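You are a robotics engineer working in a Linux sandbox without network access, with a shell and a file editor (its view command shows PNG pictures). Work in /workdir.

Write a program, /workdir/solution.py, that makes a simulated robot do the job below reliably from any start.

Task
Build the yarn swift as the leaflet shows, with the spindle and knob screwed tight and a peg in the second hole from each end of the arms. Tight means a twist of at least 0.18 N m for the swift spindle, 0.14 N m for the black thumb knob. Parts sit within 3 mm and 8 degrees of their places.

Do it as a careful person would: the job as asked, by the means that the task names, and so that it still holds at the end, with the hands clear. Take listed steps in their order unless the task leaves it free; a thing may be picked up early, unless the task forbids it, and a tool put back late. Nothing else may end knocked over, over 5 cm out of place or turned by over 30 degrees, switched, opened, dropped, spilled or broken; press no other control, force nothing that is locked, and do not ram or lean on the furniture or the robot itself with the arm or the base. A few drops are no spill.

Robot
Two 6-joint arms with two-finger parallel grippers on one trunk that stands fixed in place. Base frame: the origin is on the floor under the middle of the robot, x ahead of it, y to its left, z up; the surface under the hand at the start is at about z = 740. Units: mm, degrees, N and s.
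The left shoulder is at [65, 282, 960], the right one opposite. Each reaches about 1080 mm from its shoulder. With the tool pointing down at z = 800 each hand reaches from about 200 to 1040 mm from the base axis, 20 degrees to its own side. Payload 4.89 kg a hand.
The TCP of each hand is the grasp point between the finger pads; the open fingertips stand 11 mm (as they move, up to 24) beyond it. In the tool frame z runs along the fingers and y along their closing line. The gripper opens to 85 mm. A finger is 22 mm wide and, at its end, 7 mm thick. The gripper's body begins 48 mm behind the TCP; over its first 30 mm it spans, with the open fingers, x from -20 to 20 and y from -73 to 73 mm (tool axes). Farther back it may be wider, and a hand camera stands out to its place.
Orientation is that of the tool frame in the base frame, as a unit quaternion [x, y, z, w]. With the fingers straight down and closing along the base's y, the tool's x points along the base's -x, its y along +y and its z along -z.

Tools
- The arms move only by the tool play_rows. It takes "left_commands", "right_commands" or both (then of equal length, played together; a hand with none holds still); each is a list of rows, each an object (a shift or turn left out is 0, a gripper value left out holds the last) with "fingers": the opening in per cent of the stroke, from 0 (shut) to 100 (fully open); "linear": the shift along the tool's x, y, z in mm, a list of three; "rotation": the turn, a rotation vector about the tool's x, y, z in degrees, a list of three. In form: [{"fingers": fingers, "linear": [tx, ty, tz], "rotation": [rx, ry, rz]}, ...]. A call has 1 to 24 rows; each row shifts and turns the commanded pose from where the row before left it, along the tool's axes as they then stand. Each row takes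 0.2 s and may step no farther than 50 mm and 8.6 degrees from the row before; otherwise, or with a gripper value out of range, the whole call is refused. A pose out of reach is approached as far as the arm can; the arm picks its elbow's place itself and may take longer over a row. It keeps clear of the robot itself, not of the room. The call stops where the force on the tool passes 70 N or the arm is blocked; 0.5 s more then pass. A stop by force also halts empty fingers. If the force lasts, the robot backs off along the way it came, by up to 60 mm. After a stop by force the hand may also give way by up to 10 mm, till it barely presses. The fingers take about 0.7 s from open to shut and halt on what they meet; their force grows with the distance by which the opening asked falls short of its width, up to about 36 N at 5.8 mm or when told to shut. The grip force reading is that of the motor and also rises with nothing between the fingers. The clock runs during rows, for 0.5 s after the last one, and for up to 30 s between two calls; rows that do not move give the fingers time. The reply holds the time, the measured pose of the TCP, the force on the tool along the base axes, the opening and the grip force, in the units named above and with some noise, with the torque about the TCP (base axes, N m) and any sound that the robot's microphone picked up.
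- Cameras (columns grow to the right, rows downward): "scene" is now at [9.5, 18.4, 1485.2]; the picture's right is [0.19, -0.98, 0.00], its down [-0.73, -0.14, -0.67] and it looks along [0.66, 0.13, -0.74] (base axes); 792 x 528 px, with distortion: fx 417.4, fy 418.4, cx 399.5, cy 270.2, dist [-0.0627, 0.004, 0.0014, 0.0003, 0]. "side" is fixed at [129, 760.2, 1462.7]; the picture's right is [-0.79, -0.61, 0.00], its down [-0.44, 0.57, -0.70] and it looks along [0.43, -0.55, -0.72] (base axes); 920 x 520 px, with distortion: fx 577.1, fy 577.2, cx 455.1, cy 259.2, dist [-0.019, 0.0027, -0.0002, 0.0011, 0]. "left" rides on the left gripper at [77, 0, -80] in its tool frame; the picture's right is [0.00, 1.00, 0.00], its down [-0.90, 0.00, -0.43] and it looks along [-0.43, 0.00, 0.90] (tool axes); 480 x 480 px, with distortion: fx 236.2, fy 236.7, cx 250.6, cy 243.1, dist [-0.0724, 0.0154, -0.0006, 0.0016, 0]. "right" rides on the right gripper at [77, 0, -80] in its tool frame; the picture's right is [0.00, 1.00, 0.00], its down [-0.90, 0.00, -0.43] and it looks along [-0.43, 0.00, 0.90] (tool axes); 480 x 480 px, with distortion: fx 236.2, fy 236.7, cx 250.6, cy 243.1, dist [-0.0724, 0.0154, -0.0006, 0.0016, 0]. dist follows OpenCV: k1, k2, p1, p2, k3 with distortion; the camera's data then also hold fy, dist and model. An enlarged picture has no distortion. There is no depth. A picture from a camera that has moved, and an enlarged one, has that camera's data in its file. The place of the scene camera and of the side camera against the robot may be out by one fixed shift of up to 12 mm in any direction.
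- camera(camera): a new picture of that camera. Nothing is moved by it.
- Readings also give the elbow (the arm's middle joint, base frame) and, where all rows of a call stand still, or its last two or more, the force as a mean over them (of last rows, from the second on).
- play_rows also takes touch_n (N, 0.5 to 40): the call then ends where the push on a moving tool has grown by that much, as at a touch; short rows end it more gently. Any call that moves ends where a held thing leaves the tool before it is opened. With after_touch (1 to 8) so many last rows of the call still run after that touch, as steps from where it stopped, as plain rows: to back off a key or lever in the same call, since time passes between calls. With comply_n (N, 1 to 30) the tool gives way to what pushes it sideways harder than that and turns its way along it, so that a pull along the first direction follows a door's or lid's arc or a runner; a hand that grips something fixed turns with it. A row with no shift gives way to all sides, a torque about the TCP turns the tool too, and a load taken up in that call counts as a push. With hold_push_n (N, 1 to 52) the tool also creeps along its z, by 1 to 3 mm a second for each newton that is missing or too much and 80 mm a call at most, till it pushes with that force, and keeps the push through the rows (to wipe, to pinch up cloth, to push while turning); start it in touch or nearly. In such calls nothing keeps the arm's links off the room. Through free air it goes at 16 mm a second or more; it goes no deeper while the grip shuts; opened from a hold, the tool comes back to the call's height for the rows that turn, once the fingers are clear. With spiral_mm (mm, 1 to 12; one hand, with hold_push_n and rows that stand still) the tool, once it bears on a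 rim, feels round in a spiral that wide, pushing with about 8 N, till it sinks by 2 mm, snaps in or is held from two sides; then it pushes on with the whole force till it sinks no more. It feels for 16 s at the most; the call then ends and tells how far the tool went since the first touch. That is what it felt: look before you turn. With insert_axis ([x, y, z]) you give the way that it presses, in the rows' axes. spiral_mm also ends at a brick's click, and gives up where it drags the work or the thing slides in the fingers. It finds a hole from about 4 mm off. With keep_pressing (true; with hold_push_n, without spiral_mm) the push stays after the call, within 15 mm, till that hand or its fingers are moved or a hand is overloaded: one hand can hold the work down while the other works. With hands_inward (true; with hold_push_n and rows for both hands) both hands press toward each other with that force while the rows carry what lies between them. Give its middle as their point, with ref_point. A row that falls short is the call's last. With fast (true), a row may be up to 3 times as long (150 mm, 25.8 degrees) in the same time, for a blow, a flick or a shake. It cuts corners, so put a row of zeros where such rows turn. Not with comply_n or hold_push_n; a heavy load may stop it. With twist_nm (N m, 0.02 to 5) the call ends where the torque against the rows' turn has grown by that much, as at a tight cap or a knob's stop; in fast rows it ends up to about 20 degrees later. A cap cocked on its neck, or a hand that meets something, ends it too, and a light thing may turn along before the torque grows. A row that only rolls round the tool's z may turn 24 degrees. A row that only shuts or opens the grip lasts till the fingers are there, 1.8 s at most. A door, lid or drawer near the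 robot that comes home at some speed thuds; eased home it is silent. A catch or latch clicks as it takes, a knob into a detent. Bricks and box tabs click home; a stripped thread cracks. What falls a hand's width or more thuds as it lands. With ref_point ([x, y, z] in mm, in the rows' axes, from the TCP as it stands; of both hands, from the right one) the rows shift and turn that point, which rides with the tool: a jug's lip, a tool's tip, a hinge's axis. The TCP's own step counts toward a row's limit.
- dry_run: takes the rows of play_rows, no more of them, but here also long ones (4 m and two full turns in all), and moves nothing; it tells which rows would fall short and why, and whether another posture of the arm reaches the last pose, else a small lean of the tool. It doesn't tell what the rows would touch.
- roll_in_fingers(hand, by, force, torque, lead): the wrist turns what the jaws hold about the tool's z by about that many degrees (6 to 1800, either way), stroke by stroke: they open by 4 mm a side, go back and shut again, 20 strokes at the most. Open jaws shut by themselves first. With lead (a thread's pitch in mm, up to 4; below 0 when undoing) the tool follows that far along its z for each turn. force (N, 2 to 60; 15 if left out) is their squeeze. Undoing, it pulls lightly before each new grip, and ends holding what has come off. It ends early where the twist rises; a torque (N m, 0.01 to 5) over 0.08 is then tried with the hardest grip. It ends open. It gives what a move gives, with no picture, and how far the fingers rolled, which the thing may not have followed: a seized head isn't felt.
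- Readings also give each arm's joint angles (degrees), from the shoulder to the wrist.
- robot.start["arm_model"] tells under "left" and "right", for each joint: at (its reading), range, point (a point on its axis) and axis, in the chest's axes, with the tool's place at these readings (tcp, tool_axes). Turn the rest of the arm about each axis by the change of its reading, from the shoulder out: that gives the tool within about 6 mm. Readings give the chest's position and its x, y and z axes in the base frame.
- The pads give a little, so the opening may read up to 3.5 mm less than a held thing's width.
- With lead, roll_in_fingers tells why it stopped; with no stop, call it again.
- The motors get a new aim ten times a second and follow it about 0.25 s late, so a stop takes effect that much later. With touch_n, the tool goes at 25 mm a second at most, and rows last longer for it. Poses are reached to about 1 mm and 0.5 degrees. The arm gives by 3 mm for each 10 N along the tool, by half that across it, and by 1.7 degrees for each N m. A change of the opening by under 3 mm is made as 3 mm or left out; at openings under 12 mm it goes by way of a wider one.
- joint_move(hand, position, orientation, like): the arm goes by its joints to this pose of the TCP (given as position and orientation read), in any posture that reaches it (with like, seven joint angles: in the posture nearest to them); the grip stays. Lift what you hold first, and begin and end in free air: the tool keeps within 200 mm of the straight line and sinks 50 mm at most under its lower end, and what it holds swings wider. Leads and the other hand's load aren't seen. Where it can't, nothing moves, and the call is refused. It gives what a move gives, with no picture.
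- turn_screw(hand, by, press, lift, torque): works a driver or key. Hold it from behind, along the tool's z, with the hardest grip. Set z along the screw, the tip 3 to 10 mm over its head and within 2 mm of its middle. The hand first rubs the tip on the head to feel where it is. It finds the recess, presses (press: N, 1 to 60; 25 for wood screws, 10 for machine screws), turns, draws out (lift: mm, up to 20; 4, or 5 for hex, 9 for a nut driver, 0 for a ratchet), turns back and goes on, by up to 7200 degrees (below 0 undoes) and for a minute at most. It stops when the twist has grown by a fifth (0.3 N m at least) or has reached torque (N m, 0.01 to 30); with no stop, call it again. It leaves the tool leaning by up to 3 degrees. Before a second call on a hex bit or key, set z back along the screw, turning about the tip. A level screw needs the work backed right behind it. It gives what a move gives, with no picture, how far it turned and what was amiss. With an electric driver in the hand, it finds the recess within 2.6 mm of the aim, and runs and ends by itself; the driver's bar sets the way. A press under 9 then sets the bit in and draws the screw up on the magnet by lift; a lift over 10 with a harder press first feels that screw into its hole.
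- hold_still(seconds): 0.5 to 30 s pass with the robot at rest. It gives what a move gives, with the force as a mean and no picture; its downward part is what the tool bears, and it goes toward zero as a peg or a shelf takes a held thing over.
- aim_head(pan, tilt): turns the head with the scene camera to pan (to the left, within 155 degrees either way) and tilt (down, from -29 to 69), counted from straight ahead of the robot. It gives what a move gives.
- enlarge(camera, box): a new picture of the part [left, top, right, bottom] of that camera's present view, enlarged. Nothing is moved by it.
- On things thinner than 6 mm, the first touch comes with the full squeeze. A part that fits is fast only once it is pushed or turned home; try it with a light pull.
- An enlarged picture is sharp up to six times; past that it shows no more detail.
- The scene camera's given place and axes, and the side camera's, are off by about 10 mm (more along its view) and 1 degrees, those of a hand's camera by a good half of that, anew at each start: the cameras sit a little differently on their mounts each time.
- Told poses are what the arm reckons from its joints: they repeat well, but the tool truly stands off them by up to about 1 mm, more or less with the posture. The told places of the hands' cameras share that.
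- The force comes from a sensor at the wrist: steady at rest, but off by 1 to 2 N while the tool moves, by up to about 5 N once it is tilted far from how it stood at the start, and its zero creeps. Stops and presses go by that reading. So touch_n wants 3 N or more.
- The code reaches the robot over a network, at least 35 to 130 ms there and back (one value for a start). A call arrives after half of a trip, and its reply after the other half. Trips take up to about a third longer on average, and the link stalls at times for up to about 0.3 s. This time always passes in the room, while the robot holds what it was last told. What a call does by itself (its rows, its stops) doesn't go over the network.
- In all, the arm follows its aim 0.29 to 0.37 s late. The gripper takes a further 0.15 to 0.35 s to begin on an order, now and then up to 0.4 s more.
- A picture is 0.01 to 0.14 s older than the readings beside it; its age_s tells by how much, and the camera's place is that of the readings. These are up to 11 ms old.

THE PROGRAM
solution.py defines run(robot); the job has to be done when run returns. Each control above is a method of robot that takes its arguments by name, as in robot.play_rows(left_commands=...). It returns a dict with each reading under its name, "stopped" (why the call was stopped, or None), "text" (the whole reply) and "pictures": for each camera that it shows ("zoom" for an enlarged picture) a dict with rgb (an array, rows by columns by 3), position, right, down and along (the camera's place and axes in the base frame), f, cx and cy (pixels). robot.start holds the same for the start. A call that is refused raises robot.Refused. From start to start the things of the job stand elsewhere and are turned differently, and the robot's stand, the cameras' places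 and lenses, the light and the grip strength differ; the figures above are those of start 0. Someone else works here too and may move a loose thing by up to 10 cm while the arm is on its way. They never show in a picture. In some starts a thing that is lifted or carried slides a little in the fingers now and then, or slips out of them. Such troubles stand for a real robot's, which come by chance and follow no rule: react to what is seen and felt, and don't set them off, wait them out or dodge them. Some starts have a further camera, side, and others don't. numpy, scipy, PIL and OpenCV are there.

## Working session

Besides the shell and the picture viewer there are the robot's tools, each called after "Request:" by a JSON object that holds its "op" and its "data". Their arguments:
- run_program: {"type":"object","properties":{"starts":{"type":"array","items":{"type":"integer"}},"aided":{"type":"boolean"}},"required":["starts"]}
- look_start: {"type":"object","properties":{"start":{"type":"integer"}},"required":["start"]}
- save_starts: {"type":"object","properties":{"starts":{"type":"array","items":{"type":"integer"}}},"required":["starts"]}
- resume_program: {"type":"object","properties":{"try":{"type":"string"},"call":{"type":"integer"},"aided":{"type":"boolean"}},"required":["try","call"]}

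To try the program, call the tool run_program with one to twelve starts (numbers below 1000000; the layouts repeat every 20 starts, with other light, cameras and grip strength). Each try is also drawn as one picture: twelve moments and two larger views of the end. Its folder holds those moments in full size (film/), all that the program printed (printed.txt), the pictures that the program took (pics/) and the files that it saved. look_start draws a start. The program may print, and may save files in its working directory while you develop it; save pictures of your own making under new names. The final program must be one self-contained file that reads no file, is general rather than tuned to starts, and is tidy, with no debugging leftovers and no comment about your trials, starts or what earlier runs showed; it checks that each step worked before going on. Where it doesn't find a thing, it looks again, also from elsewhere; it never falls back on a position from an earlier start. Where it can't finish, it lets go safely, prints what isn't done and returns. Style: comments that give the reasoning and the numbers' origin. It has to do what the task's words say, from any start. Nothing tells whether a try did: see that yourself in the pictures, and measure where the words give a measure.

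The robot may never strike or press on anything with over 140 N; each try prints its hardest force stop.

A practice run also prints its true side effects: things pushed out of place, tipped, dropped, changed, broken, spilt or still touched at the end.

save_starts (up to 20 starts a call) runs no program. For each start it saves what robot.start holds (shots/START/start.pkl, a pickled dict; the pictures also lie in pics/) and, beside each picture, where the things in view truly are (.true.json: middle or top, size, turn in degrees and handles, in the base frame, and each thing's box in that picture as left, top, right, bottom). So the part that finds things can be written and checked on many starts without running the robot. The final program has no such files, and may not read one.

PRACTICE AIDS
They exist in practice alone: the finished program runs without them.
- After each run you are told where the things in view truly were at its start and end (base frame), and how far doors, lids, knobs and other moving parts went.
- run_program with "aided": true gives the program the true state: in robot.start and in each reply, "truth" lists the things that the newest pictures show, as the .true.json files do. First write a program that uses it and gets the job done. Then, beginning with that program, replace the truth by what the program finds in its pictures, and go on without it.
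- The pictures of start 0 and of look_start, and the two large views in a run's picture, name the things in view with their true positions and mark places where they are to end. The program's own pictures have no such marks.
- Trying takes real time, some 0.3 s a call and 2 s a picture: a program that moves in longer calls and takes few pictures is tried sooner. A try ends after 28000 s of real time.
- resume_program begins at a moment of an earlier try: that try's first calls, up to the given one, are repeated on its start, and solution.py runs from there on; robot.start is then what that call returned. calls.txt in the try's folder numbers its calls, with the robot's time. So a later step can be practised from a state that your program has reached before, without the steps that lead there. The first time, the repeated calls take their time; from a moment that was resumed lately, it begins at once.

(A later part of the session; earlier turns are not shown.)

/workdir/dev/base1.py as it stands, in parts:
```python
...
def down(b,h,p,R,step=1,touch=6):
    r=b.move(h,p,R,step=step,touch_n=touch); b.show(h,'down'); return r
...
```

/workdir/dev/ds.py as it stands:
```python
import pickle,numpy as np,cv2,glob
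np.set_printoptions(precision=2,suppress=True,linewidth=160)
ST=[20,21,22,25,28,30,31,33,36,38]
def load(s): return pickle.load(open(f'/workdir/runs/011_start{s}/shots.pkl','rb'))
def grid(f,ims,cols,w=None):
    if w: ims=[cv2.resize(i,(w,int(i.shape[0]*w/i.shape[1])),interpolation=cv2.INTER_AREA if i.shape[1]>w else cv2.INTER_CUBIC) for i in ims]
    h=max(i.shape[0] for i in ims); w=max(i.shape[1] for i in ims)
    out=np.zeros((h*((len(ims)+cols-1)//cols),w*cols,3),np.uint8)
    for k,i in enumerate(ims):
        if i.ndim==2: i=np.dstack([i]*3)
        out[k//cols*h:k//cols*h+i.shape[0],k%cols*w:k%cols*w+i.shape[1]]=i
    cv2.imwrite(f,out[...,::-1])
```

View /tmp/a.png

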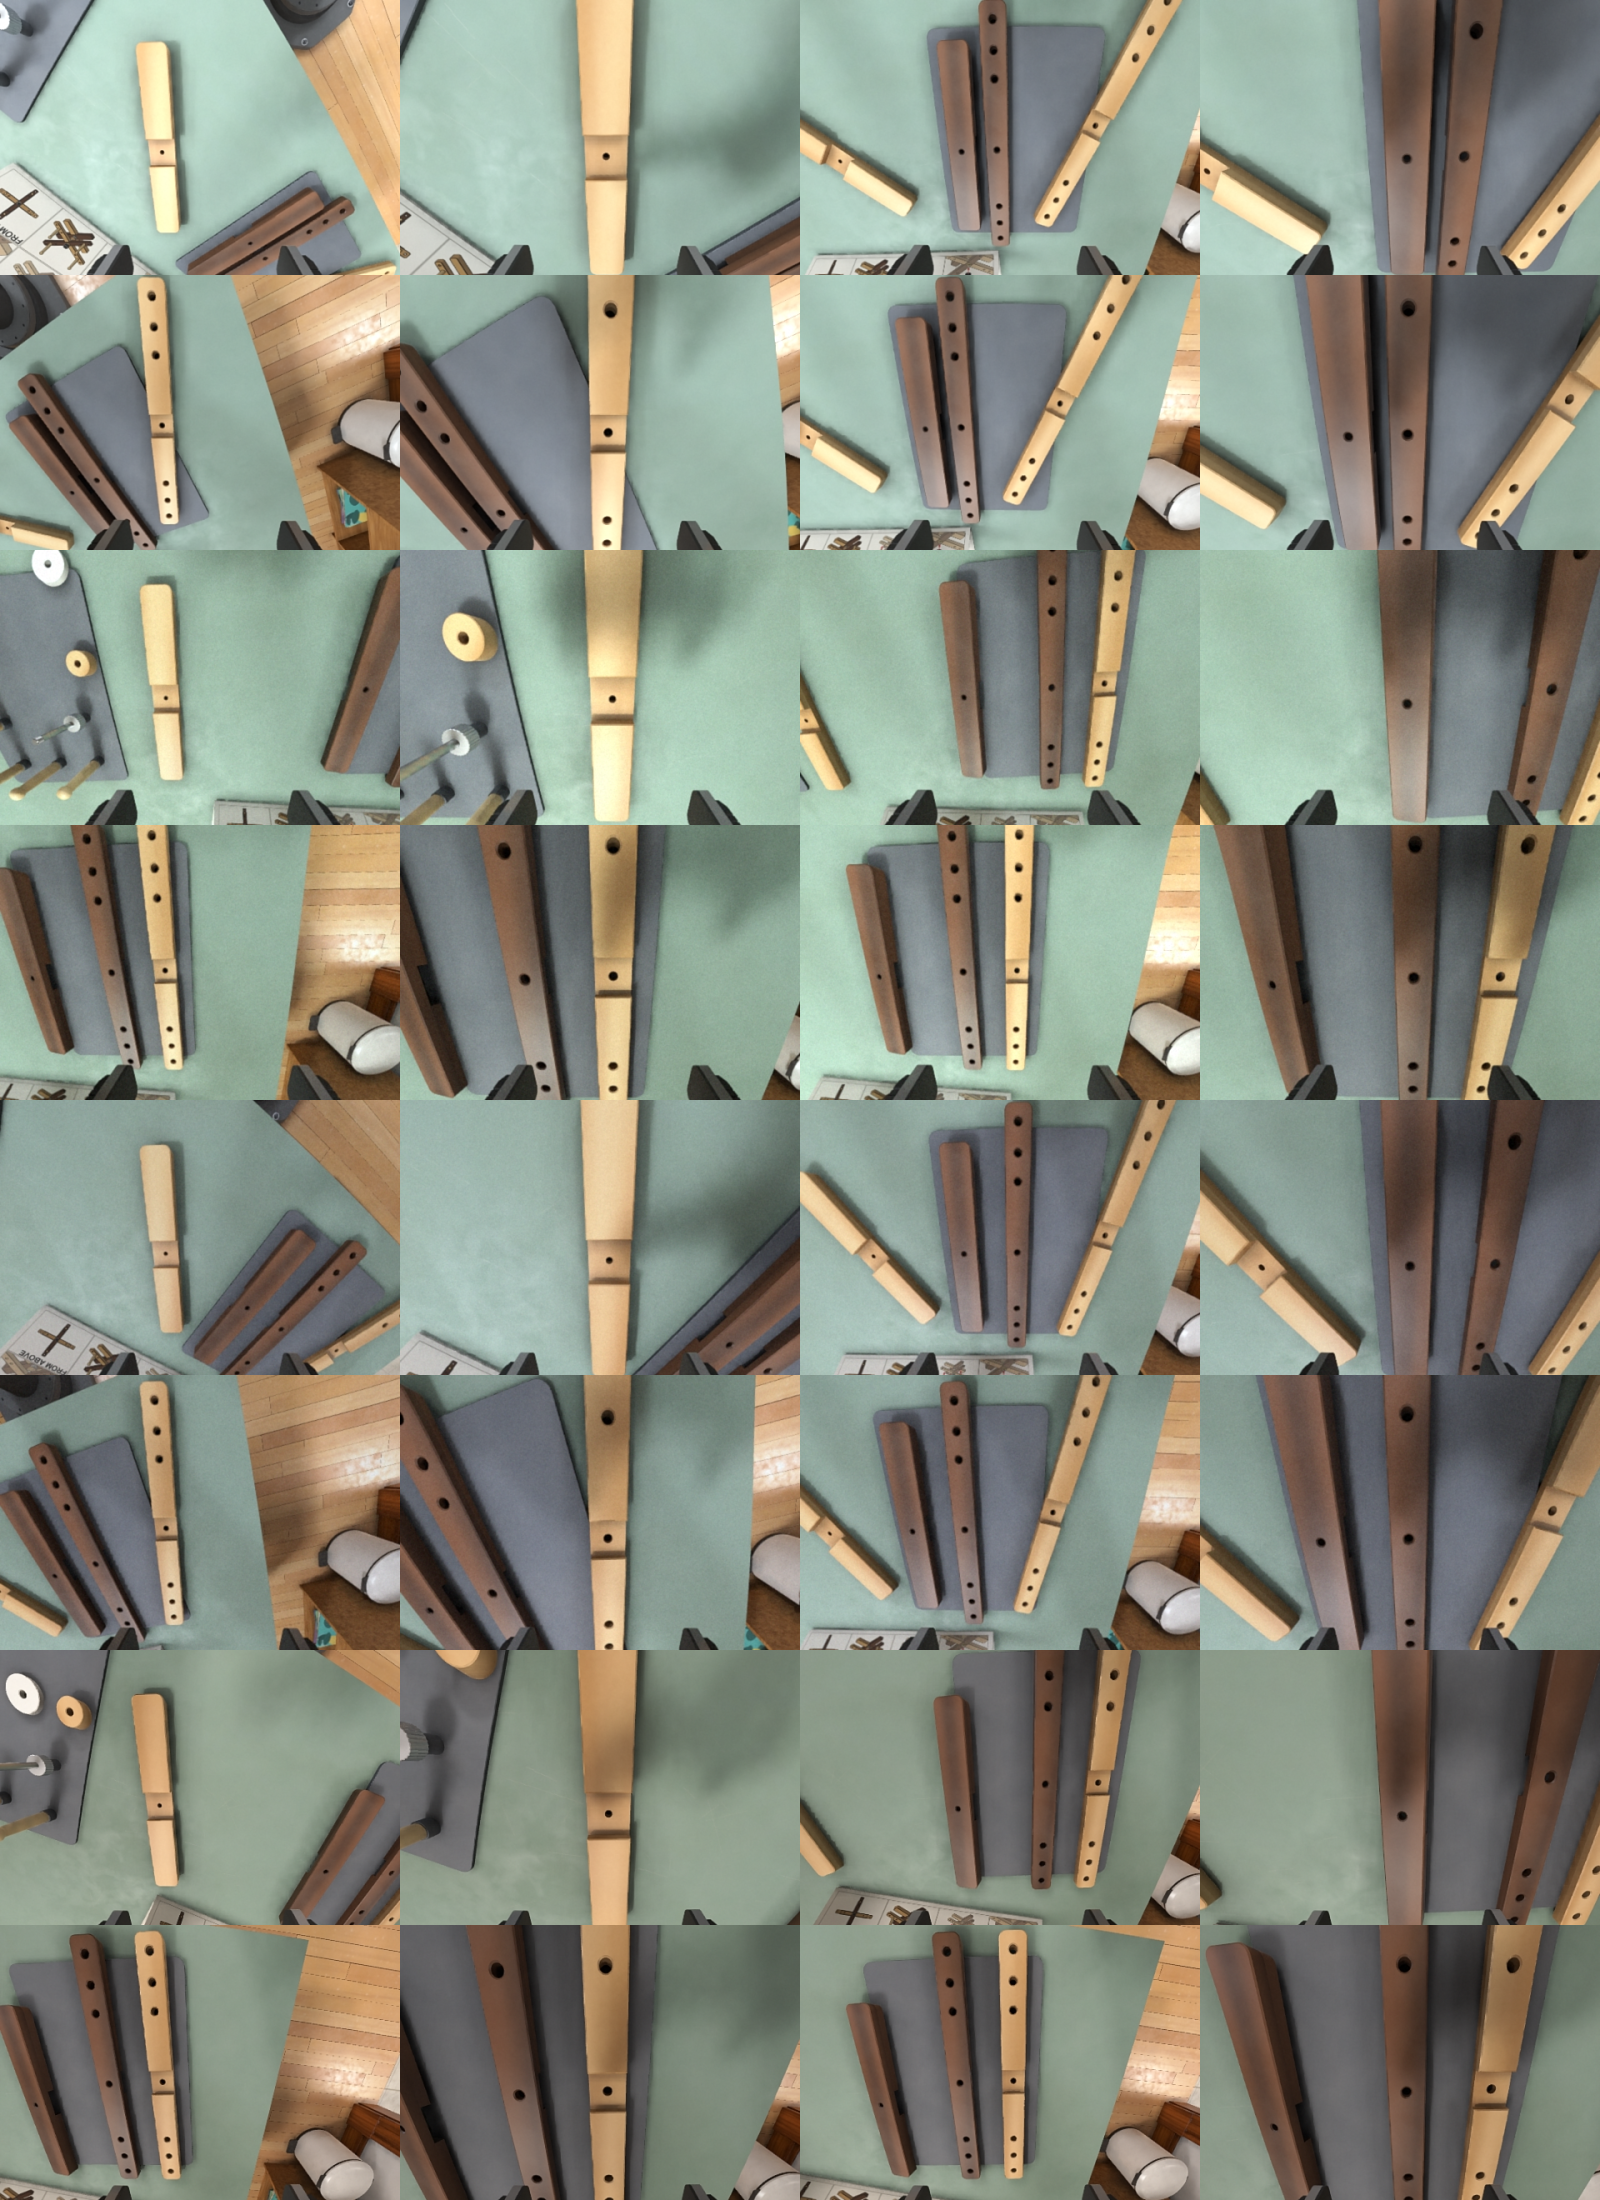

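View /tmp/b.png

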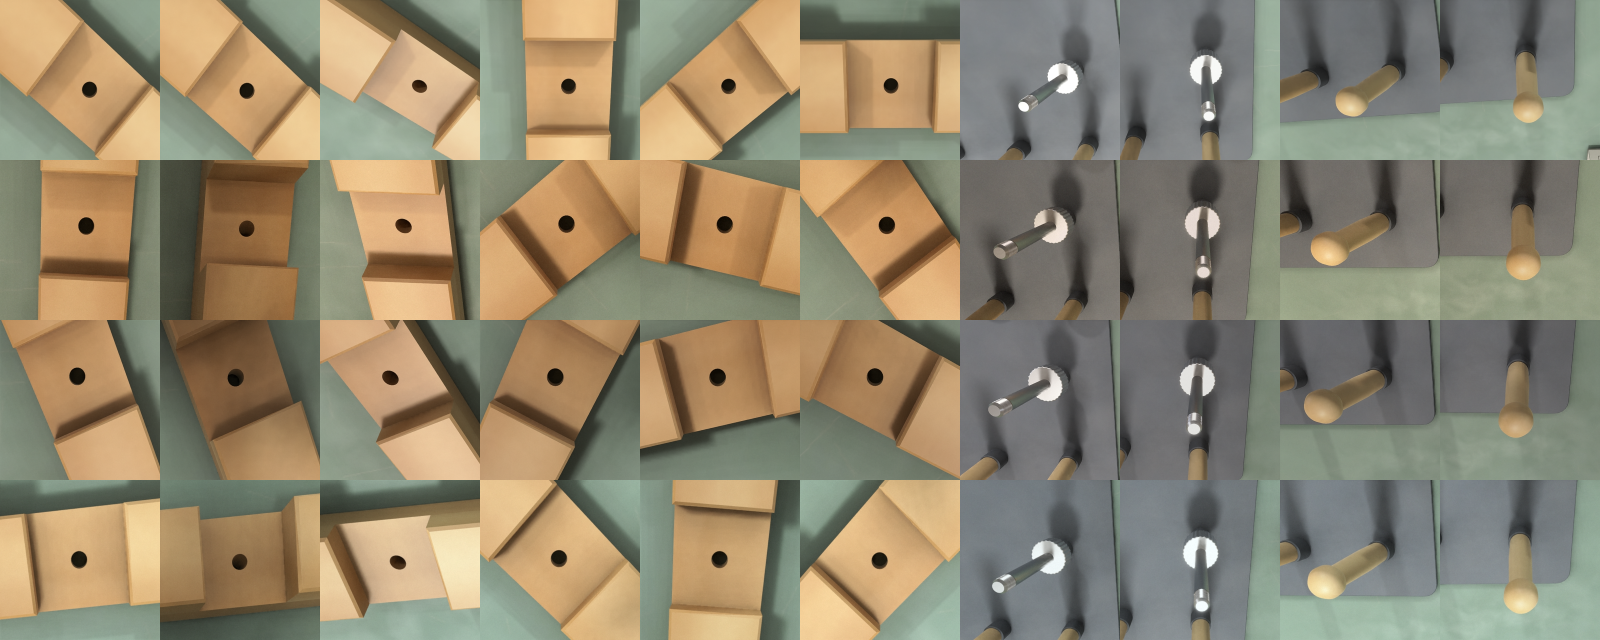

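View /tmp/c.png

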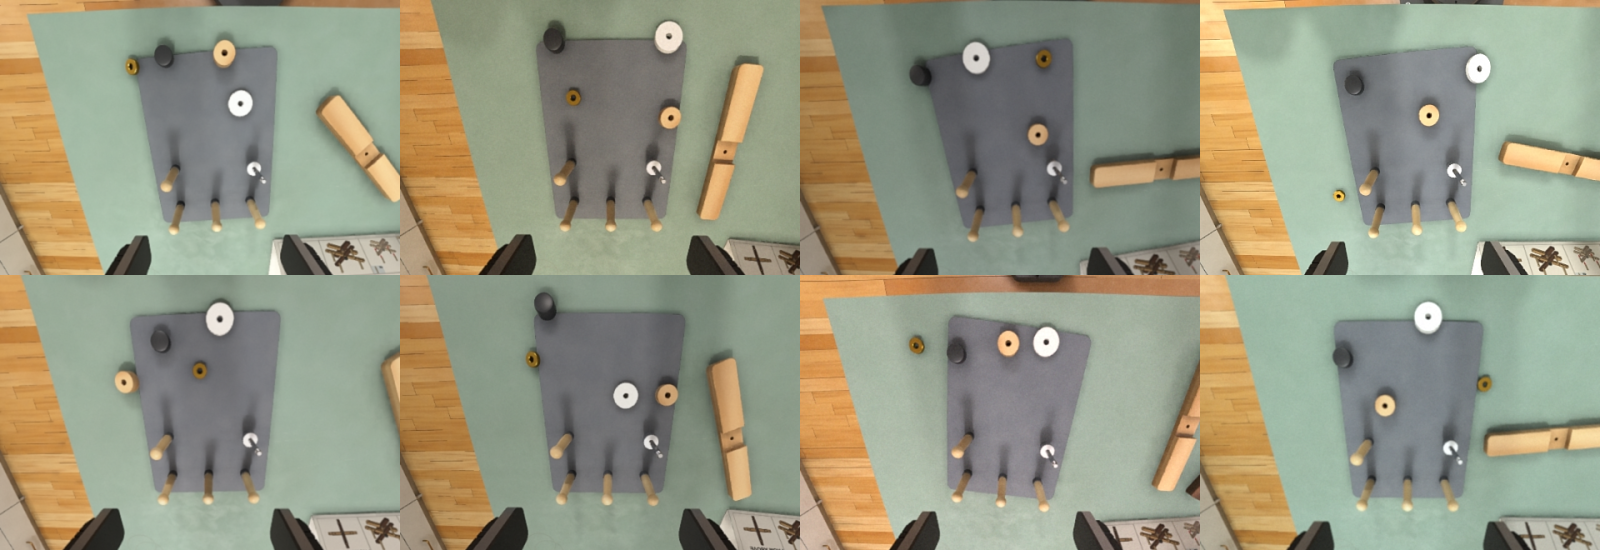

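```bash
cd /workdir/dev; cat > col.py <<'E'
from ds import *
def proj(p,P):
    A=np.c_[p['right'],p['down'],p['along']]; q=(P-p['position'])@A; a,b=q[...,0]/q[...,2],q[...,1]/q[...,2]
    if 'dist' in p:
        k1,k2,p1,p2,_=p['dist']; r=a*a+b*b; k=1+k1*r+k2*r*r; a,b=a*k,b*k
    return np.stack([a*p['f']+p['cx'],b*p.get('fy',p['f'])+p['cy']],-1)
import matplotlib; matplotlib.use('Agg'); import matplotlib.pyplot as plt
def feat(rgb):
    L=np.log(cv2.GaussianBlur(rgb.astype(np.float32),(0,0),1)+8)
    f=np.dstack([L[...,1],L[...,0]-L[...,2],L[...,1]-(L[...,0]+L[...,2])/2])
    m=(f[...,2]>0.08)&(L[...,0]<L[...,1]+0.02)&(rgb[...,1]>60)
    t=np.median(f[m],0); return f-t,t
S={}
for s in ST:
    D=load(s); T=D[-1]['T']
    for d in D[:-1]:
        p=d['pic']
        if 'dist' not in p: continue
        f,t=feat(p['rgb']); S.setdefault('tableabs',[]).append(t)
        for th in T:
            n=th['name']; c=np.array(th['centre']); a=np.radians(th['yaw']); e=np.array([np.cos(a),np.sin(a),0])
            if 'foot' in n or 'arm' in n: P=c+[0,0,th['size'][2]/2]+np.array([-110,-70,-45,45,70,110])[:,None]*e
            elif 'peg' in n: P=c+np.array([[0,0,44],[0,0,20],[0,0,0]])
            elif 'spindle' in n: P=c+np.array([[-8,0,-16],[0,8,-16],[0,-8,-16]])
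            elif 'board' in n: P=np.r_[c[:2],746]+np.array([[0,35,0],[0,-35,0]]) if c[1]<0 else np.zeros((0,3))
            elif 'leaf' in n: continue
            else: r=(th['size'][0]/2+5)/2; P=c+[0,0,th['size'][2]/2]+r*np.array([[1,0,0],[-1,0,0],[0,1,0],[0,-1,0]])
            for u,v in proj(p,P):
                if 2<u<478 and 2<v<280: S.setdefault(n,[]).append(f[int(v+.5),int(u+.5)])
for n,v in S.items(): print('%22s'%n,len(v),*[np.percentile(np.array(v)[:,k],[10,25,50,75,90]) for k in range(3)])
E
python3 col.py 2>&1 | tail -20
```

```text
Traceback (most recent call last):
  File "/workdir/dev/col.py", line 7, in <module>
    import matplotlib; matplotlib.use('Agg'); import matplotlib.pyplot as plt
    ^^^^^^^^^^^^^^^^^
ModuleNotFoundError: No module named 'matplotlib'
```

```bash
cd /workdir/dev; sed -i '/matplotlib/d' col.py; python3 col.py 2>&1 | tail -20
```

```text
              tableabs 110 [5.06 5.11 5.19 5.25 5.27] [-0.08 -0.07 -0.05  0.03  0.07] [0.09 0.1  0.11 0.12 0.13]
    notched swift foot 369 [0.05 0.1  0.16 0.21 0.24] [0.33 0.4  0.46 0.5  0.54] [-0.06 -0.06 -0.05 -0.04 -0.03]
      swift cross foot 411 [-0.76 -0.68 -0.59 -0.41 -0.24] [0.23 0.32 0.42 0.46 0.5 ] [-0.16 -0.15 -0.15 -0.14 -0.13]
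         wooden spacer 127 [-0.42 -0.13  0.09  0.15  0.18] [0.17 0.34 0.44 0.48 0.53] [-0.09 -0.06 -0.05 -0.03 -0.02]
    nylon bearing ring 111 [-0.19  0.2   0.31  0.33  0.38] [-0.    0.01  0.03  0.05  0.07] [-0.12 -0.11 -0.1  -0.1  -0.09]
        pale swift arm 359 [-0.1  -0.03  0.04  0.12  0.19] [0.44 0.49 0.56 0.61 0.63] [-0.06 -0.05 -0.05 -0.04 -0.04]
        dark swift arm 404 [-0.79 -0.67 -0.58 -0.44 -0.26] [0.24 0.35 0.47 0.55 0.58] [-0.16 -0.15 -0.15 -0.14 -0.14]
              yarn peg 289 [-0.45 -0.36 -0.22 -0.04  0.15] [0.13 0.26 0.41 0.46 0.51] [-0.08 -0.05 -0.04 -0.03 -0.02]
         swift spindle 106 [-0.5  -0.34  0.01  0.17  0.26] [-0.02  0.    0.02  0.04  0.06] [-0.12 -0.11 -0.11 -0.1  -0.09]
           parts board 62 [-0.38 -0.36 -0.29 -0.25 -0.23] [-0.05 -0.04 -0.04 -0.03 -0.02] [-0.12 -0.12 -0.11 -0.11 -0.11]
          brass washer 92 [-0.58 -0.49 -0.42 -0.24 -0.11] [-0.01  0.17  0.78  1.04  1.15] [-0.11 -0.03  0.1   0.17  0.2 ]
      black thumb knob 84 [-1.08 -0.95 -0.86 -0.64 -0.48] [-0.03 -0.01  0.01  0.02  0.04] [-0.12 -0.11 -0.11 -0.1  -0.08]
```

```bash
mkdir -p /workdir/src; cd /workdir/src; cat > a_head.py <<'E'
"""Builds the yarn swift in the leaflet's order.

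Units are mm, degrees and newtons, in the robot's base frame.  The left hand
handles the four bars and the right hand the small parts.  Every part is found
by its colour, measured by laying its outline over the edges in pictures of the
hand cameras, measured again in the fingers, set down under a touch guard and
then looked for in its seat.
"""
from collections import namedtuple

import cv2
import numpy as np
from scipy.optimize import least_squares
from scipy.spatial.transform import Rotation

TABLE = 740.0  # height of the table, from the robot's description
X, Y, Z = np.eye(3)
RANDOM = np.random.default_rng(0)


class Trouble(Exception):
    """A step went wrong in a way that a new attempt may put right."""


class GiveUp(Exception):
    """The job cannot be finished."""


# ------------------------------------------------------------------ geometry

def turn(vector):
    """Rotation matrix (or a stack of them) for a rotation vector in degrees."""
    return Rotation.from_rotvec(vector, degrees=True).as_matrix()


def turn_of(matrix):
    return Rotation.from_matrix(matrix).as_rotvec(degrees=True)


def unit(vector):
    return vector / (np.linalg.norm(vector, axis=-1, keepdims=True) + 1e-9)


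def heading(vector):
    return float(np.degrees(np.arctan2(vector[1], vector[0])))


def wrap(angle, period=360.0):
    return (angle + period / 2) % period - period / 2


def tilt_of(axis):
    """Angle between an axis and the vertical."""
    return float(np.degrees(np.arccos(np.clip(axis[2], -1, 1))))


def at_height(point, z):
    return np.array([point[0], point[1], z], float)


class Pose(namedtuple("Pose", "p R")):
    """A place and a set of axes; `a @ b` is pose b taken in the frame of a."""

    def __matmul__(self, other):
        return Pose(self.p + self.R @ other.p, self.R @ other.R)

    def inverse(self):
        return Pose(-self.R.T @ self.p, self.R.T)

    def shifted(self, shift):
        return Pose(self.p + shift, self.R)

    def points(self, local):
        return self.p + np.asarray(local, float) @ self.R.T

    @property
    def yaw(self):
        return heading(self.R[:, 0])


def upright(point, yaw=0.0):
    return Pose(np.array(point, float), turn(Z * yaw))


def downward(yaw=0.0, pitch=0.0):
    """Tool axes, fingers down.  At yaw 0 the camera is on the robot's side."""
    return turn(Z * yaw) @ np.diag([-1.0, 1.0, -1.0]) @ turn(Y * pitch)

E
cat > b_parts.py <<'E'

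# --------------------------------------------------------------------- parts
# A part's origin is the middle of its underside; z is up and a bar lies along
# x.  Sizes were measured on the kit's parts.  An outline is a list of points
# with their tangents, one row of six numbers each.

def arc(centre, radius, count, span=360.0, u=X, v=Y):
    angle = np.radians(((np.arange(count) + 0.5) / count - 0.5) * span)[:, None]
    return np.hstack([centre + radius * (np.cos(angle) * u + np.sin(angle) * v),
                      np.cos(angle) * v - np.sin(angle) * u])


def line(start, end, count):
    start, end = np.array(start, float), np.array(end, float)
    share = ((np.arange(count) + 0.5) / count)[:, None]
    return np.hstack([start + share * (end - start), np.tile(unit(end - start), (count, 1))])


class Bar:
    """A foot or an arm, with a half-lap notch in its top or its underside."""
    round = False

    def __init__(self, name, colour, length, width, height, holes, notch_up):
        self.name, self.colour, self.holes, self.notch_up = name, colour, holes, notch_up
        self.length, self.width, self.height = length, width, height

    def outline(self, eye):
        end, side, top = self.length / 2, self.width / 2, self.height
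        notch = side + 0.5
        edges = []
        for s in (1, -1):
            # Long edges have a 1.5 mm chamfer.  Of a side that faces the
            # camera, the lower edge is the one that shows against the ground.
            z = 1.5 if s * eye[1] > side else top - 1.5
            edges += [line([notch + 2, s * side, z], [end - 8, s * side, z], 16),
                      line([-notch - 2, s * side, z], [8 - end, s * side, z], 16),
                      line([s * end, 8 - side, top - 1], [s * end, side - 8, top - 1], 6)]
            if self.notch_up:
                edges += [line([s * notch, 3 - side, top], [s * notch, side - 3, top], 6),
                          line([3 - notch, s * side, top / 2], [notch - 3, s * side, top / 2], 4)]
        for x, radius in self.holes:
            z = top / 2 if self.notch_up and x == 0 else top - 0.7
            edges.append(arc([x, 0, z], radius, 24 if x == 0 else 12))
        return np.vstack(edges)

    def patches(self):
        """Points that show the part's colour, and points that must not."""
        end, top = self.length / 2, self.height
        along = np.linspace(10 - end, end - 10, 14)
        inside = [[x, s * (self.width / 2 - 6), top] for x in along for s in (1, -1)]
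        outside = [[s * (end + gap), y, top] for s in (1, -1) for gap in (8, 16) for y in (-6, 6)]
        outside += [[x, s * (self.width / 2 + 8), top] for x in along[1::4] for s in (1, -1)]
        return np.array(inside), np.array(outside)

    def body(self):
        """Points that fill the part's top, for clearance checks."""
        return np.array([[x, y, self.height] for x in np.linspace(-0.5, 0.5, 61) * self.length
                         for y in np.linspace(-0.5, 0.5, 5) * self.width])


class Round:
    """A turned part.  Its outline is drawn with x pointing toward the camera.

    rims are whole circles (radius, z), skirts are circles whose near half
    shows, walls are flanks (radius, z, radius, z), ball is (radius, z), and
    face is the (radius, z) of the coloured top that the search looks for.
    """
    round = True

    def __init__(self, name, colour, width, height, rims=(), skirts=(), walls=(), ball=None, face=None):
        self.name, self.colour, self.width, self.height = name, colour, width, height
        self.rims, self.skirts, self.walls, self.ball = rims, skirts, walls, ball
        self.face = face or (width / 2, height)
        self.length = max(width, height)

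    def outline(self, eye):
        edges = [arc(Z * z, r, int(12 + 2 * r)) for r, z in self.rims]
        edges += [arc(Z * z, r, 14, span=150) for r, z in self.skirts]
        for r0, z0, r1, z1 in self.walls:
            edges += [line([0, s * r0, z0], [0, s * r1, z1], int(2 + (z1 - z0) / 4)) for s in (1, -1)]
        if self.ball:
            r, z = self.ball
            sight = unit(np.array([np.hypot(*eye[:2]), 0, eye[2] - z]))
            edges.append(arc(Z * z, r, 36, span=260, u=np.cross(sight, Y)))
        return np.vstack(edges)

    def patches(self):
        if self.ball:
            heights = np.linspace(35, self.ball[1], 8)
            return (np.array([[0, s, z] for z in heights for s in (-3, 3)]),
                    np.array([[0, s, z] for z in heights for s in (-14, 14)]))
        r, z = self.face
        return arc(Z * z, max(r - 4, 8.5), 12)[:, :3], arc(Z * z, r + 5, 12, span=240, u=-X)[:, :3]

    def body(self):
        r, z = self.ball or self.face
        tip = arc(Z * self.height, 4, 6)[:, :3]
        return np.vstack([arc(Z * z, r, 20)[:, :3], tip])


PEG_HOLES = [(s * x, 5.3) for x in (95, 128, 161) for s in (1, -1)]
SECOND_HOLE = 128.0  # from the middle of an arm: the second hole from its end

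NOTCHED_FOOT = Bar("notched foot", "pale", 280, 40, 24, [(0, 3.55)], notch_up=True)
CROSS_FOOT = Bar("cross foot", "dark", 280, 40, 24, [(0, 3.9)], notch_up=False)
PALE_ARM = Bar("pale arm", "pale", 360, 34, 18, [(0, 4.8)] + PEG_HOLES, notch_up=True)
DARK_ARM = Bar("dark arm", "dark", 360, 34, 18, [(0, 4.8)] + PEG_HOLES, notch_up=False)
SPACER = Round("spacer", "pale", 34, 22, [(16.6, 21.4), (5.4, 22)], [(17, 1)], [(17, 2, 17, 20)])
RING = Round("nylon ring", "white", 42, 9, [(20.7, 8.4), (5.2, 9)], [(21, 0.8)])
WASHER = Round("brass washer", "brass", 24, 9, [(11.6, 8.6), (5.0, 8.6)], [(12, 0.8)])
KNOB = Round("thumb knob", "black", 30, 20, [(14.2, 19.4)], [(15, 2)], [(15, 2, 15, 18)])
SPINDLE = Round("spindle", "white", 26, 108, [(12.4, 37.6), (2.7, 108)], [(13, 23)],
                [(4, 45, 4, 106), (13, 23, 13, 37)], face=(13, 38))
PEG = Round("peg", "pale", 18, 106, walls=[(7.8, 25, 6.7, 80)], ball=(9, 97))
# The tapped hole in the notch alone: the mark that the cameras are calibrated on.
FOOT_HOLE = Round("foot hole", None, 7, 12, [(3.55, 12)])

E
cat > c_vision.py <<'E'

# -------------------------------------------------------------------- vision

# Ranges of log brightness, log red/blue and log green excess, each counted
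# from the green table in the same picture, which cancels exposure and cast.
COLOURS = {
    "table": ((-1.0, -0.16, -0.045), (0.5, 0.16, 0.06)),
    "pale": ((-0.6, 0.26, -0.10), (0.6, 0.80, 0.02)),
    "dark": ((-1.4, 0.14, -0.22), (-0.1, 0.85, -0.11)),
    "white": ((0.02, -0.12, -0.16), (0.9, 0.16, -0.06)),
    "brass": ((-1.0, 0.55, 0.02), (0.7, 2.00, 0.60)),
    "black": ((-1.7, -0.12, -0.17), (-0.55, 0.12, -0.06)),
}
FINGER_ROW = 290  # below this row of a whole picture the hand's own fingers show


class View:
    """A picture, with its camera's place corrected for the mounting error."""

    def __init__(self, picture, mount):
        self.rgb = np.asarray(picture["rgb"], np.float32)
        self.told = Pose(np.array(picture["position"], float),
                         np.column_stack([picture[k] for k in ("right", "down", "along")]))
        self.focal = np.array([picture["f"], picture.get("fy") or picture["f"]], np.float32)
        self.centre = np.array([picture["cx"], picture["cy"]], np.float32)
        self.dist = picture.get("dist") or [0.0] * 5
        self.fields, self.masks = {}, {}
        self.correct(mount)

    def correct(self, mount):
        self.camera = self.told @ Pose(mount[:3], turn(mount[3:]))

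    def pixels(self, q):
        """Pixels of points given in the camera's own axes (OpenCV lens model)."""
        k1, k2, p1, p2 = self.dist[:4]
        depth = np.maximum(q[..., 2], 1.0)
        a, b = q[..., 0] / depth, q[..., 1] / depth
        r = np.minimum(a * a + b * b, 4.0)
        k = 1 + r * (k1 + k2 * r)
        return (self.centre[0] + self.focal[0] * (a * k + 2 * p1 * a * b + p2 * (r + 2 * a * a)),
                self.centre[1] + self.focal[1] * (b * k + 2 * p2 * a * b + p1 * (r + 2 * b * b)))

    def project(self, points):
        return self.pixels((points - self.camera.p) @ self.camera.R)

    def place(self, local, places, axes):
        """Pixels of a part's points for a whole stack of trial poses."""
        axes = (self.camera.R.T @ axes).astype(np.float32)
        places = ((places - self.camera.p) @ self.camera.R).astype(np.float32)
        return self.pixels(places[:, None] + local.astype(np.float32) @ axes.transpose(0, 2, 1))

    def edges(self, blur):
        """Edge direction as (cos, sin) of twice the gradient's angle.

        Dividing by the strongest gradient nearby makes faint and bold edges
        count alike and peak on the edge itself; the floor, a multiple of the
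        median, keeps the grain of the picture from counting as an edge.
        """
        blur = max(0.7, round(blur * 4) / 4)
        if blur not in self.fields:
            image = cv2.GaussianBlur(np.sqrt(self.rgb), (0, 0), blur)
            gx, gy = (cv2.Sobel(image, cv2.CV_32F, *order) for order in ((1, 0), (0, 1)))
            xx, xy, yy = ((a * b).sum(2) for a, b in ((gx, gx), (gx, gy), (gy, gy)))
            reach = 2 * int(1.5 * blur + 0.5) + 1
            scale = cv2.dilate(xx + yy, np.ones((reach, reach))) + 12 * np.median(xx + yy) + 1e-3
            self.fields[blur] = np.dstack([xx - yy, 2 * xy]) / scale[..., None]
        return self.fields[blur]

    def mask(self, colour):
        """1 where a whole picture shows that colour within the table's outline."""
        if not self.masks:
            red, green, blue = cv2.split(np.log(cv2.GaussianBlur(self.rgb, (0, 0), 0.9) + 8))
            tone = np.dstack([green, red - blue, green - (red + blue) / 2])
            greenish = (tone[..., 2] > 0.07) & (red < green + 0.03) & (green > 4.2)
            if greenish.any():
                tone -= np.median(tone[greenish], axis=0)
            found = {name: cv2.inRange(tone, *limits) // 255 for name, limits in COLOURS.items()}
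            table = cv2.morphologyEx(found["table"], cv2.MORPH_OPEN, np.ones((9, 9)))
            within = np.zeros_like(table)
            if table.any():
                cv2.fillConvexPoly(within, cv2.convexHull(cv2.findNonZero(table)), 1)
            within[FINGER_ROW:] = 0
            self.masks = {name: (m * within).astype(np.float32) for name, m in found.items()}
        return self.masks[colour]


def look_up(image, pixels):
    """Bilinear values of an image at 2-D arrays of pixels; 0 outside it."""
    u, v = (np.asarray(c, np.float32) for c in pixels)
    step = 30000  # remap takes no more rows than 32767
    return np.concatenate([cv2.remap(image, u[i:i + step], v[i:i + step], cv2.INTER_LINEAR)
                           for i in range(0, len(u), step)])


def facing(view, places, axes):
    """The same poses, each spun about its z so that x points at the camera."""
    up = axes[:, :, 2]
    side = unit(np.cross(up, view.camera.p - places + 1e-3 * X))
    return np.stack([np.cross(side, up), side, up], axis=2)


def edge_match(part, view, pose, places, axes, blurs):
    """For each trial pose and outline point, how well a picture edge runs there.

    blurs are in mm on the part.  Also tells which points lie in the picture.
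    """
    outline = part.outline(pose.inverse().points(view.camera.p))
    if part.round:
        axes = facing(view, places, axes)
    u, v = view.place(outline[:, :3], places, axes)
    du, dv = view.place(outline[:, :3] + outline[:, 3:], places, axes)
    du, dv = du - u, dv - v
    per_mm = view.focal[0] / np.linalg.norm(pose.points(Z * part.height / 2) - view.camera.p)
    field = sum(look_up(view.edges(b * per_mm), (u, v)) for b in blurs) / len(blurs)
    match = (field[..., 0] * (dv * dv - du * du) - field[..., 1] * 2 * du * dv) / (du * du + dv * dv + 1e-6)
    rows, columns = view.rgb.shape[:2]
    return np.maximum(match, 0), (u > 0) & (u < columns - 1) & (v > 0) & (v < rows - 1)


def colour_match(part, view, places, axes):
    """Share of the part that has its colour, less that of its surroundings."""
    if part.round:
        axes = facing(view, places, axes)
    inside, outside = (look_up(view.mask(part.colour), view.place(local, places, axes)).mean(1)
                       for local in part.patches())
    return inside - 0.7 * outside


def evolve(score, trials, keep, rounds):
    """Differential evolution from the best of many trials; best first."""
    values = score(trials)
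    order = np.argsort(-values)[:keep]
    trials, values = trials[order], values[order]
    for _ in range(rounds):
        leaders = trials[RANDOM.integers(keep // 6, size=keep)]
        a, b = trials[RANDOM.integers(keep, size=(2, keep))]
        bred = trials + 0.6 * (leaders - trials) + RANDOM.uniform(0.3, 0.9, (keep, 1)) * (a - b)
        new = score(bred)
        trials, values = np.where((new > values)[:, None], bred, trials), np.maximum(new, values)
        order = np.argsort(-values)
        trials, values = trials[order], values[order]
    return trials


def fit(part, views, guess, spread, frame=None, effort=2500):
    """The pose near `guess` whose outline best lies on the pictures' edges.

    spread gives the range of three shifts and three turns along the axes of
    `frame` (the top of the part, if left out); zero holds one fixed.  Returns
    the pose and its quality: the mean match, from 0 to 1, in the worst view.
    """
    frame = frame or Pose(guess.points(Z * part.height), guess.R)
    spread = np.array(spread, float)

    def poses(trials):
        moves = trials * spread
        turns = turn(moves[:, 3:] @ frame.R.T)
        return frame.p + moves[:, :3] @ frame.R.T + turns @ (guess.p - frame.p), turns @ guess.R

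    def scorer(blurs):
        def score(trials):
            places, axes = poses(trials)
            match = sum(edge_match(part, v, guess, places, axes, blurs)[0].mean(1) for v in views)
            # A weak pull toward the guess settles what the views leave open.
            beyond = np.maximum(np.abs(trials) - 1, 0).sum(1)
            return match / len(views) - 0.02 * (trials ** 2).sum(1) - beyond
        return score

    free = spread > 0
    # Wide edges first, to find the right basin; then sharp ones, for precision.
    trials = evolve(scorer((1.5, 0.6)), RANDOM.uniform(-1, 1, (effort, 6)) * free, 96, 20)
    trials = trials[:30].repeat(10, 0) + RANDOM.normal(0, 0.05, (300, 6)) * free
    places, axes = poses(evolve(scorer((0.6, 0.3)), trials, 60, 25)[:1])
    pose = Pose(places[0], axes[0])
    matches = [edge_match(part, v, pose, places, axes, (0.6,)) for v in views]
    return pose, min(float(m[seen].sum() / max(seen.sum(), 0.4 * seen.size)) for m, seen in matches)


def candidates(part, view, base, count):
    """Likely poses of a part standing at height `base`, from its colour alone."""
    step = 3.0 if part.round else 4.0
    x, y = np.meshgrid(np.arange(-480, 480, step), np.arange(-480, 480, step))
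    places = np.column_stack([x.ravel(), y.ravel(), np.zeros(x.size)]) + at_height(view.camera.p, base)
    # Only places with the colour near the middle of the part are worth a test.
    middle = part.patches()[0].mean(0)
    near = cv2.dilate(view.mask(part.colour), np.ones((7, 7)))
    places = places[look_up(near, view.project((places + middle)[:, None]))[:, 0] > 0.5]
    if not len(places):
        return []
    yaws = [0.0] if part.round else np.arange(-90, 90, 3.0)
    scores = np.array([colour_match(part, view, places, np.tile(turn(Z * yaw), (len(places), 1, 1)))
                       for yaw in yaws])
    best, yaw = scores.max(0), np.array(yaws)[scores.argmax(0)]
    found = []
    while len(found) < count and best.max() > 0.3:
        k = best.argmax()
        found.append(upright(places[k], yaw[k]))
        best[np.linalg.norm(places - places[k], axis=1) < 0.8 * part.width + 6] = 0
    return found


def spot(part, view, base, count=4):
    """Candidates for a part in one whole picture as (merit, pose), best first."""
    spread = (5, 5, 6, 0, 0, 0) if part.round else (8, 6, 6, 0, 3, 3)
    found = []
    for guess in candidates(part, view, base, count):
        pose, quality = fit(part, [view], guess, spread, effort=600)
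        found.append((quality * float(colour_match(part, view, pose.p[None], pose.R[None])[0]), pose))
    return sorted(found, key=lambda pair: -pair[0])


def solve_mount(views, marks):
    """The camera's mounting error from sightings of one fixed point.

    marks are that point's pixels in the views.  The priors are the errors
    that the robot's description gives: about 6 mm and 0.6 degrees.  Returns
    the mount, the point and each view's leftover error in mm.
    """
    def misses(values):
        result = []
        for view, mark in zip(views, marks):
            view.correct(values[:6])
            scale = np.linalg.norm(values[6:] - view.camera.p) / view.focal[0]
            result.append((np.array(view.project(values[6:])) - mark) * scale)
        return np.array(result)

    def residuals(values):
        return np.r_[misses(values).ravel() / 0.2, values[:3] / 6, values[3:6] / 0.6,
                     (values[8] - TABLE - FOOT_HOLE.height) / 1.0]

    start = np.r_[np.zeros(6), at_height(views[0].told.p, TABLE)]
    values = least_squares(residuals, least_squares(residuals, start).x, loss="soft_l1").x
    return values[:6], values[6:], np.linalg.norm(misses(values), axis=1)

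E
cd ../dev; cat > vt.py <<'E'
import sys,time,pickle,os
from ds import *
exec(''.join(open('/workdir/src/'+f).read() for f in ('a_head.py','b_parts.py','c_vision.py')))
KEY={'notched':NOTCHED_FOOT,'cross':CROSS_FOOT,'pale':PALE_ARM,'dark':DARK_ARM,'spacer':SPACER,'ring':RING,'washer':WASHER,'knob':KNOB,'spindle':SPINDLE,'peg':PEG}
def truth(T,k): return [t for t in T if k+' ' in t['name']+' ']
def tpose(t,part): return upright(np.array(t['centre'])-Z*part.height/2,t['yaw'])
def draw(part,view,pose,crop=None):
    im=view.rgb.astype(np.uint8).copy(); s=2; im=cv2.resize(im,None,fx=s,fy=s,interpolation=cv2.INTER_CUBIC)
    o=part.outline(pose.inverse().points(view.camera.p)); ax=pose.R[None]
    if part.round: ax=facing(view,pose.p[None],ax)
    u,v=view.place(o[:,:3],pose.p[None],ax); m,_=edge_match(part,view,pose,pose.p[None],pose.R[None],(0.6,))
    for a,b,c in zip(u[0],v[0],m[0]): cv2.circle(im,(int((a+.5)*s*16-8),int((b+.5)*s*16-8)),28,(0,255,0) if c>.5 else (255,0,0),-1,cv2.LINE_AA,4)
    if crop:
        cu,cv=(u.min()+u.max())/2*s,(v.min()+v.max())/2*s; r=max(np.ptp(u),np.ptp(v))*s*0.65
        im=cv2.getRectSubPix(im,(int(2*r),int(2*r)),(float(cu),float(cv)))
    return im
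def mounts(s):
    return pickle.load(open('/tmp/mounts.pkl','rb'))[s]
E
cat > t1.py <<'E'
from vt import *
M={}
for s in ST:
    D=load(s); T=D[-1]['T']; t=truth(T,'notched')[0]; M[s]={}
    for h in ('left','right'):
        t0=time.time(); V=[View(d['pic'],np.zeros(6)) for d in D if d['tag']=='cal' and d['h']==h]; marks=[];Q=[]
        for v in V:
            g=upright(np.array(t['centre'])-Z*12)
            p,q=fit(FOOT_HOLE,[v],g,(14,14,0,0,0,0),effort=1500); p,q=fit(FOOT_HOLE,[v],p,(2,2,12,0,0,0),frame=Pose(p.points(Z*12),v.camera.R),effort=300); Q.append(q)
            marks.append(np.array(v.project(p.points(Z*12))))
        m,P,res=solve_mount(V,marks); M[s][h]=m
        print(s,h,m,P-t['centre'],res,'q %.2f'%min(Q),'%.1fs'%(time.time()-t0))
pickle.dump(M,open('/tmp/mounts.pkl','wb'))
E
python3 t1.py
```

```text
20 left [ 3.38 -0.64  3.09  0.07 -0.16 -0.31] [0.3  0.11 0.06] [0.18 0.08 0.13 0.05 0.02 0.04] q 0.88 0.7s
20 right [ -3.53   1.99 -11.73  -0.07  -0.07   0.24] [-0.07  0.25 -0.05] [0.12 0.18 0.02 0.19 0.12 0.07] q 0.77 0.8s
21 left [ 0.47  3.01  8.44 -0.23 -0.69 -0.05] [0.02 0.25 0.28] [0.03 0.02 0.01 0.14 0.08 0.02] q 0.87 0.8s
21 right [-1.72  4.71  8.8  -0.12  0.15 -0.26] [-0.05  0.17 -0.16] [0.09 0.08 0.17 0.14 0.04 0.07] q 0.88 0.8s
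22 left [-1.39  3.96  3.65  0.82 -0.25 -0.95] [ 0.16  0.23 -0.18] [0.12 0.05 0.09 0.16 0.12 0.08] q 0.86 0.8s
22 right [-1.23 -1.72  6.95  0.16  0.04  0.21] [0.46 0.43 0.27] [0.04 0.04 0.02 0.04 0.03 0.03] q 0.86 0.7s
25 left [ 5.49  2.67  4.48 -0.73  0.07 -0.05] [ 0.15 -0.83  0.17] [0.09 0.1  0.15 0.21 0.08 0.07] q 0.87 0.8s
25 right [-2.94 -0.79 -6.19  0.15 -0.14  0.35] [ 0.76 -0.18  0.05] [0.22 0.13 0.2  0.07 0.07 0.15] q 0.85 0.9s
28 left [ 3.4  -5.39  0.99 -0.09 -0.94  0.02] [-0.17  0.2   0.3 ] [0.01 0.04 0.05 0.04 0.05 0.07] q 0.87 0.7s
28 right [ 9.15  3.6   6.02 -0.86 -0.64  0.13] [-0.21  0.69  0.37] [0.09 0.21 0.09 0.03 0.07 0.17] q 0.88 0.8s
30 left [ 1.78 -6.76  6.24  0.53  0.29  0.42] [ 0.11 -0.43  0.33] [0.02 0.04 0.02 0.12 0.11 0.05] q 0.89 0.9s
30 right [ 3.52  6.24  9.57 -0.27 -0.01 -0.47] [-0.59 -0.32 -0.06] [0.05 0.12 0.04 0.29 0.12 0.04] q 0.86 0.8s
31 left [ 0.07  3.57  4.23  0.04 -0.53  0.21] [-0.87 -0.09  0.23] [0.19 0.18 0.34 0.02 0.08 0.2 ] q 0.87 0.8s
31 right [ 1.05  1.97 -4.35 -0.06  0.28 -0.02] [-1.    1.09 -0.14] [0.24 0.19 0.11 0.15 0.06 0.11] q 0.86 0.8s
33 left [-0.33  4.71 -3.28  0.19  0.31  0.28] [-0.26 -0.34 -0.11] [0.05 0.11 0.04 0.13 0.09 0.07] q 0.84 0.7s
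33 right [-0.15 -1.08  7.62  0.08  0.23  0.02] [-0.2  -0.55  0.35] [0.06 0.14 0.22 0.16 0.01 0.14] q 0.87 0.7s
36 left [ 2.58  1.53  5.3   0.08 -0.01  0.4 ] [0.24 0.1  0.54] [0.06 0.12 0.18 0.11 0.03 0.19] q 0.88 0.7s
36 right [-1.61  0.58  9.85 -0.18  0.73  0.05] [0.23 0.09 0.03] [0.14 0.11 0.05 0.2  0.12 0.09] q 0.87 0.8s
38 left [ 0.41 -0.48 -1.63 -0.39  0.26 -0.43] [ 0.51 -0.38 -0.3 ] [0.1  0.18 0.13 0.17 0.08 0.11] q 0.87 0.8s
38 right [ 6.23  7.48  3.72  0.26 -0.12 -0.1 ] [ 0.11 -0.51 -0.09] [0.39 0.17 0.26 0.66 0.25 0.29] q 0.87 0.8s
```

```bash
cd /workdir/dev; cat > t2.py <<'E'
from vt import *
for k,part in KEY.items():
    out=[];t0=time.time()
    for s in ST:
        D=load(s); T=D[-1]['T']; M=mounts(s)
        for d in D[:-1]:
            if not(d['tag']=='survey' and d['h']==('right' if part.round else 'left') or d['tag']=='board' and part.round): continue
            v=View(d['pic'],M[d['h']]); F=spot(part,v,744,6 if k=='peg' else 4)
            tr=[tpose(t,part) for t in truth(T,k)]
            err=[min(np.linalg.norm((p.p-t.p)[:2]) for t in tr) for m,p in F]
            good=[(m,e) for (m,p),e in zip(F,err) if e<12]; bad=[m for (m,p),e in zip(F,err) if e>=12]
            out.append('%s%.0f(%.0f)/%.0f'%('' if len(good)==len(tr) else 'MISS%d:'%s,100*min([m for m,e in good],default=0),max([e for m,e in good],default=0),100*max(bad,default=0)))
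    print(k,'%.1fs'%((time.time()-t0)/len(out)),' '.join(out),flush=True)
E
python3 t2.py
```

```text
Traceback (most recent call last):
  File "/workdir/dev/t2.py", line 8, in <module>
    v=View(d['pic'],M[d['h']]); F=spot(part,v,744,6 if k=='peg' else 4)
  File "<string>", line 231, in __init__
ValueError: The truth value of an array with more than one element is ambiguous. Use a.any() or a.all()
```

```bash
cd /workdir/dev; sed -i 's/self.dist = picture.get("dist") or \[0.0\] \* 5/self.dist = [float(k) for k in picture.get("dist", [0.0] * 5)]/; s/picture.get("fy") or picture\["f"\]/picture.get("fy", picture["f"])/' ../src/c_vision.py; python3 t2.py
```

```text
notched 0.6s 61(2)/31 68(1)/24 59(2)/25 66(1)/28 58(2)/23 52(5)/21 68(4)/28 63(2)/29 69(2)/30 64(2)/32
cross 0.4s 67(1)/26 60(4)/24 57(2)/21 58(0)/23 59(1)/31 51(6)/30 62(3)/25 52(2)/28 69(1)/33 63(2)/29
pale 0.6s 59(1)/28 61(2)/26 57(2)/17 59(1)/27 58(1)/18 65(0)/32 45(9)/21 65(1)/16 61(1)/19 62(1)/28
dark 0.5s 58(2)/18 60(2)/25 60(2)/14 57(1)/24 54(1)/14 60(1)/29 61(3)/29 65(3)/17 60(2)/15 63(1)/28
spacer 0.2s 71(2)/16 69(2)/12 63(1)/18 65(1)/21 66(1)/17 64(0)/14 71(1)/18 66(1)/14 61(1)/16 62(1)/13 67(2)/14 69(1)/15 66(2)/15 65(1)/15 64(1)/18 67(1)/14 66(3)/19 65(1)/14 71(3)/19 66(1)/19
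ring 0.2s 75(1)/9 76(1)/7 70(1)/11 60(1)/8 76(1)/8 72(1)/8 68(1)/10 60(0)/5 75(1)/12 71(2)/3 72(2)/8 75(1)/7 72(3)/7 71(1)/8 72(0)/6 66(1)/7 72(2)/13 64(1)/5 73(3)/9 66(1)/6
washer 0.1s 50(3)/0 49(2)/0 71(1)/0 73(1)/0 67(1)/0 71(1)/0 61(2)/0 66(3)/0 69(1)/0 81(0)/16 45(3)/0 50(1)/10 62(3)/0 62(3)/0 67(0)/0 70(2)/0 60(2)/0 65(3)/0 67(3)/0 66(2)/0
knob 0.2s 31(2)/14 54(1)/27 53(1)/32 55(1)/28 56(2)/24 55(0)/27 14(12)/25 16(7)/27 31(11)/43 32(10)/36 43(2)/15 MISS30:0(0)/36 MISS31:0(0)/35 31(10)/25 34(1)/40 37(1)/35 46(1)/40 45(7)/23 39(3)/23 59(1)/35
spindle 0.2s 36(1)/10 39(1)/9 43(1)/15 39(1)/11 34(1)/8 38(1)/9 MISS25:0(0)/14 35(2)/10 39(1)/10 40(2)/10 36(2)/12 41(1)/10 33(2)/10 39(1)/9 38(2)/12 41(1)/11 45(1)/13 38(0)/12 36(1)/17 40(1)/8
peg 0.3s 50(6)/32 MISS20:45(8)/0 MISS21:24(12)/15 30(5)/26 MISS22:29(12)/26 MISS22:36(8)/0 MISS25:52(8)/14 MISS25:36(8)/15 MISS28:41(10)/24 47(8)/26 MISS30:58(5)/32 MISS30:49(6)/13 MISS31:41(11)/36 54(4)/27 45(6)/32 34(8)/30 48(5)/24 MISS36:30(10)/0 MISS38:44(3)/34 52(4)/32
```

```bash
cd /workdir/dev; cat > t3.py <<'E'
from vt import *
ims=[]
for s in ST:
    D=load(s); T=D[-1]['T']; M=mounts(s)
    for d in D[:-1]:
        if not(d['tag']=='survey' and d['h']=='right' or d['tag']=='board'): continue
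        v=View(d['pic'],M[d['h']]); t=tpose(truth(T,'knob')[0],KNOB); u=v.project(t.points(Z*15))
        im=cv2.getRectSubPix(d['pic']['rgb'],(50,50),(float(u[0]),float(u[1]))); m=cv2.getRectSubPix(v.mask('black'),(50,50),(float(u[0]),float(u[1])))
        ims+=[np.vstack([im,np.dstack([(m*255).astype(np.uint8)]*3)])]
grid('/tmp/a.png',ims,10,150)
E
python3 t3.py
```

```text
(no output)
```

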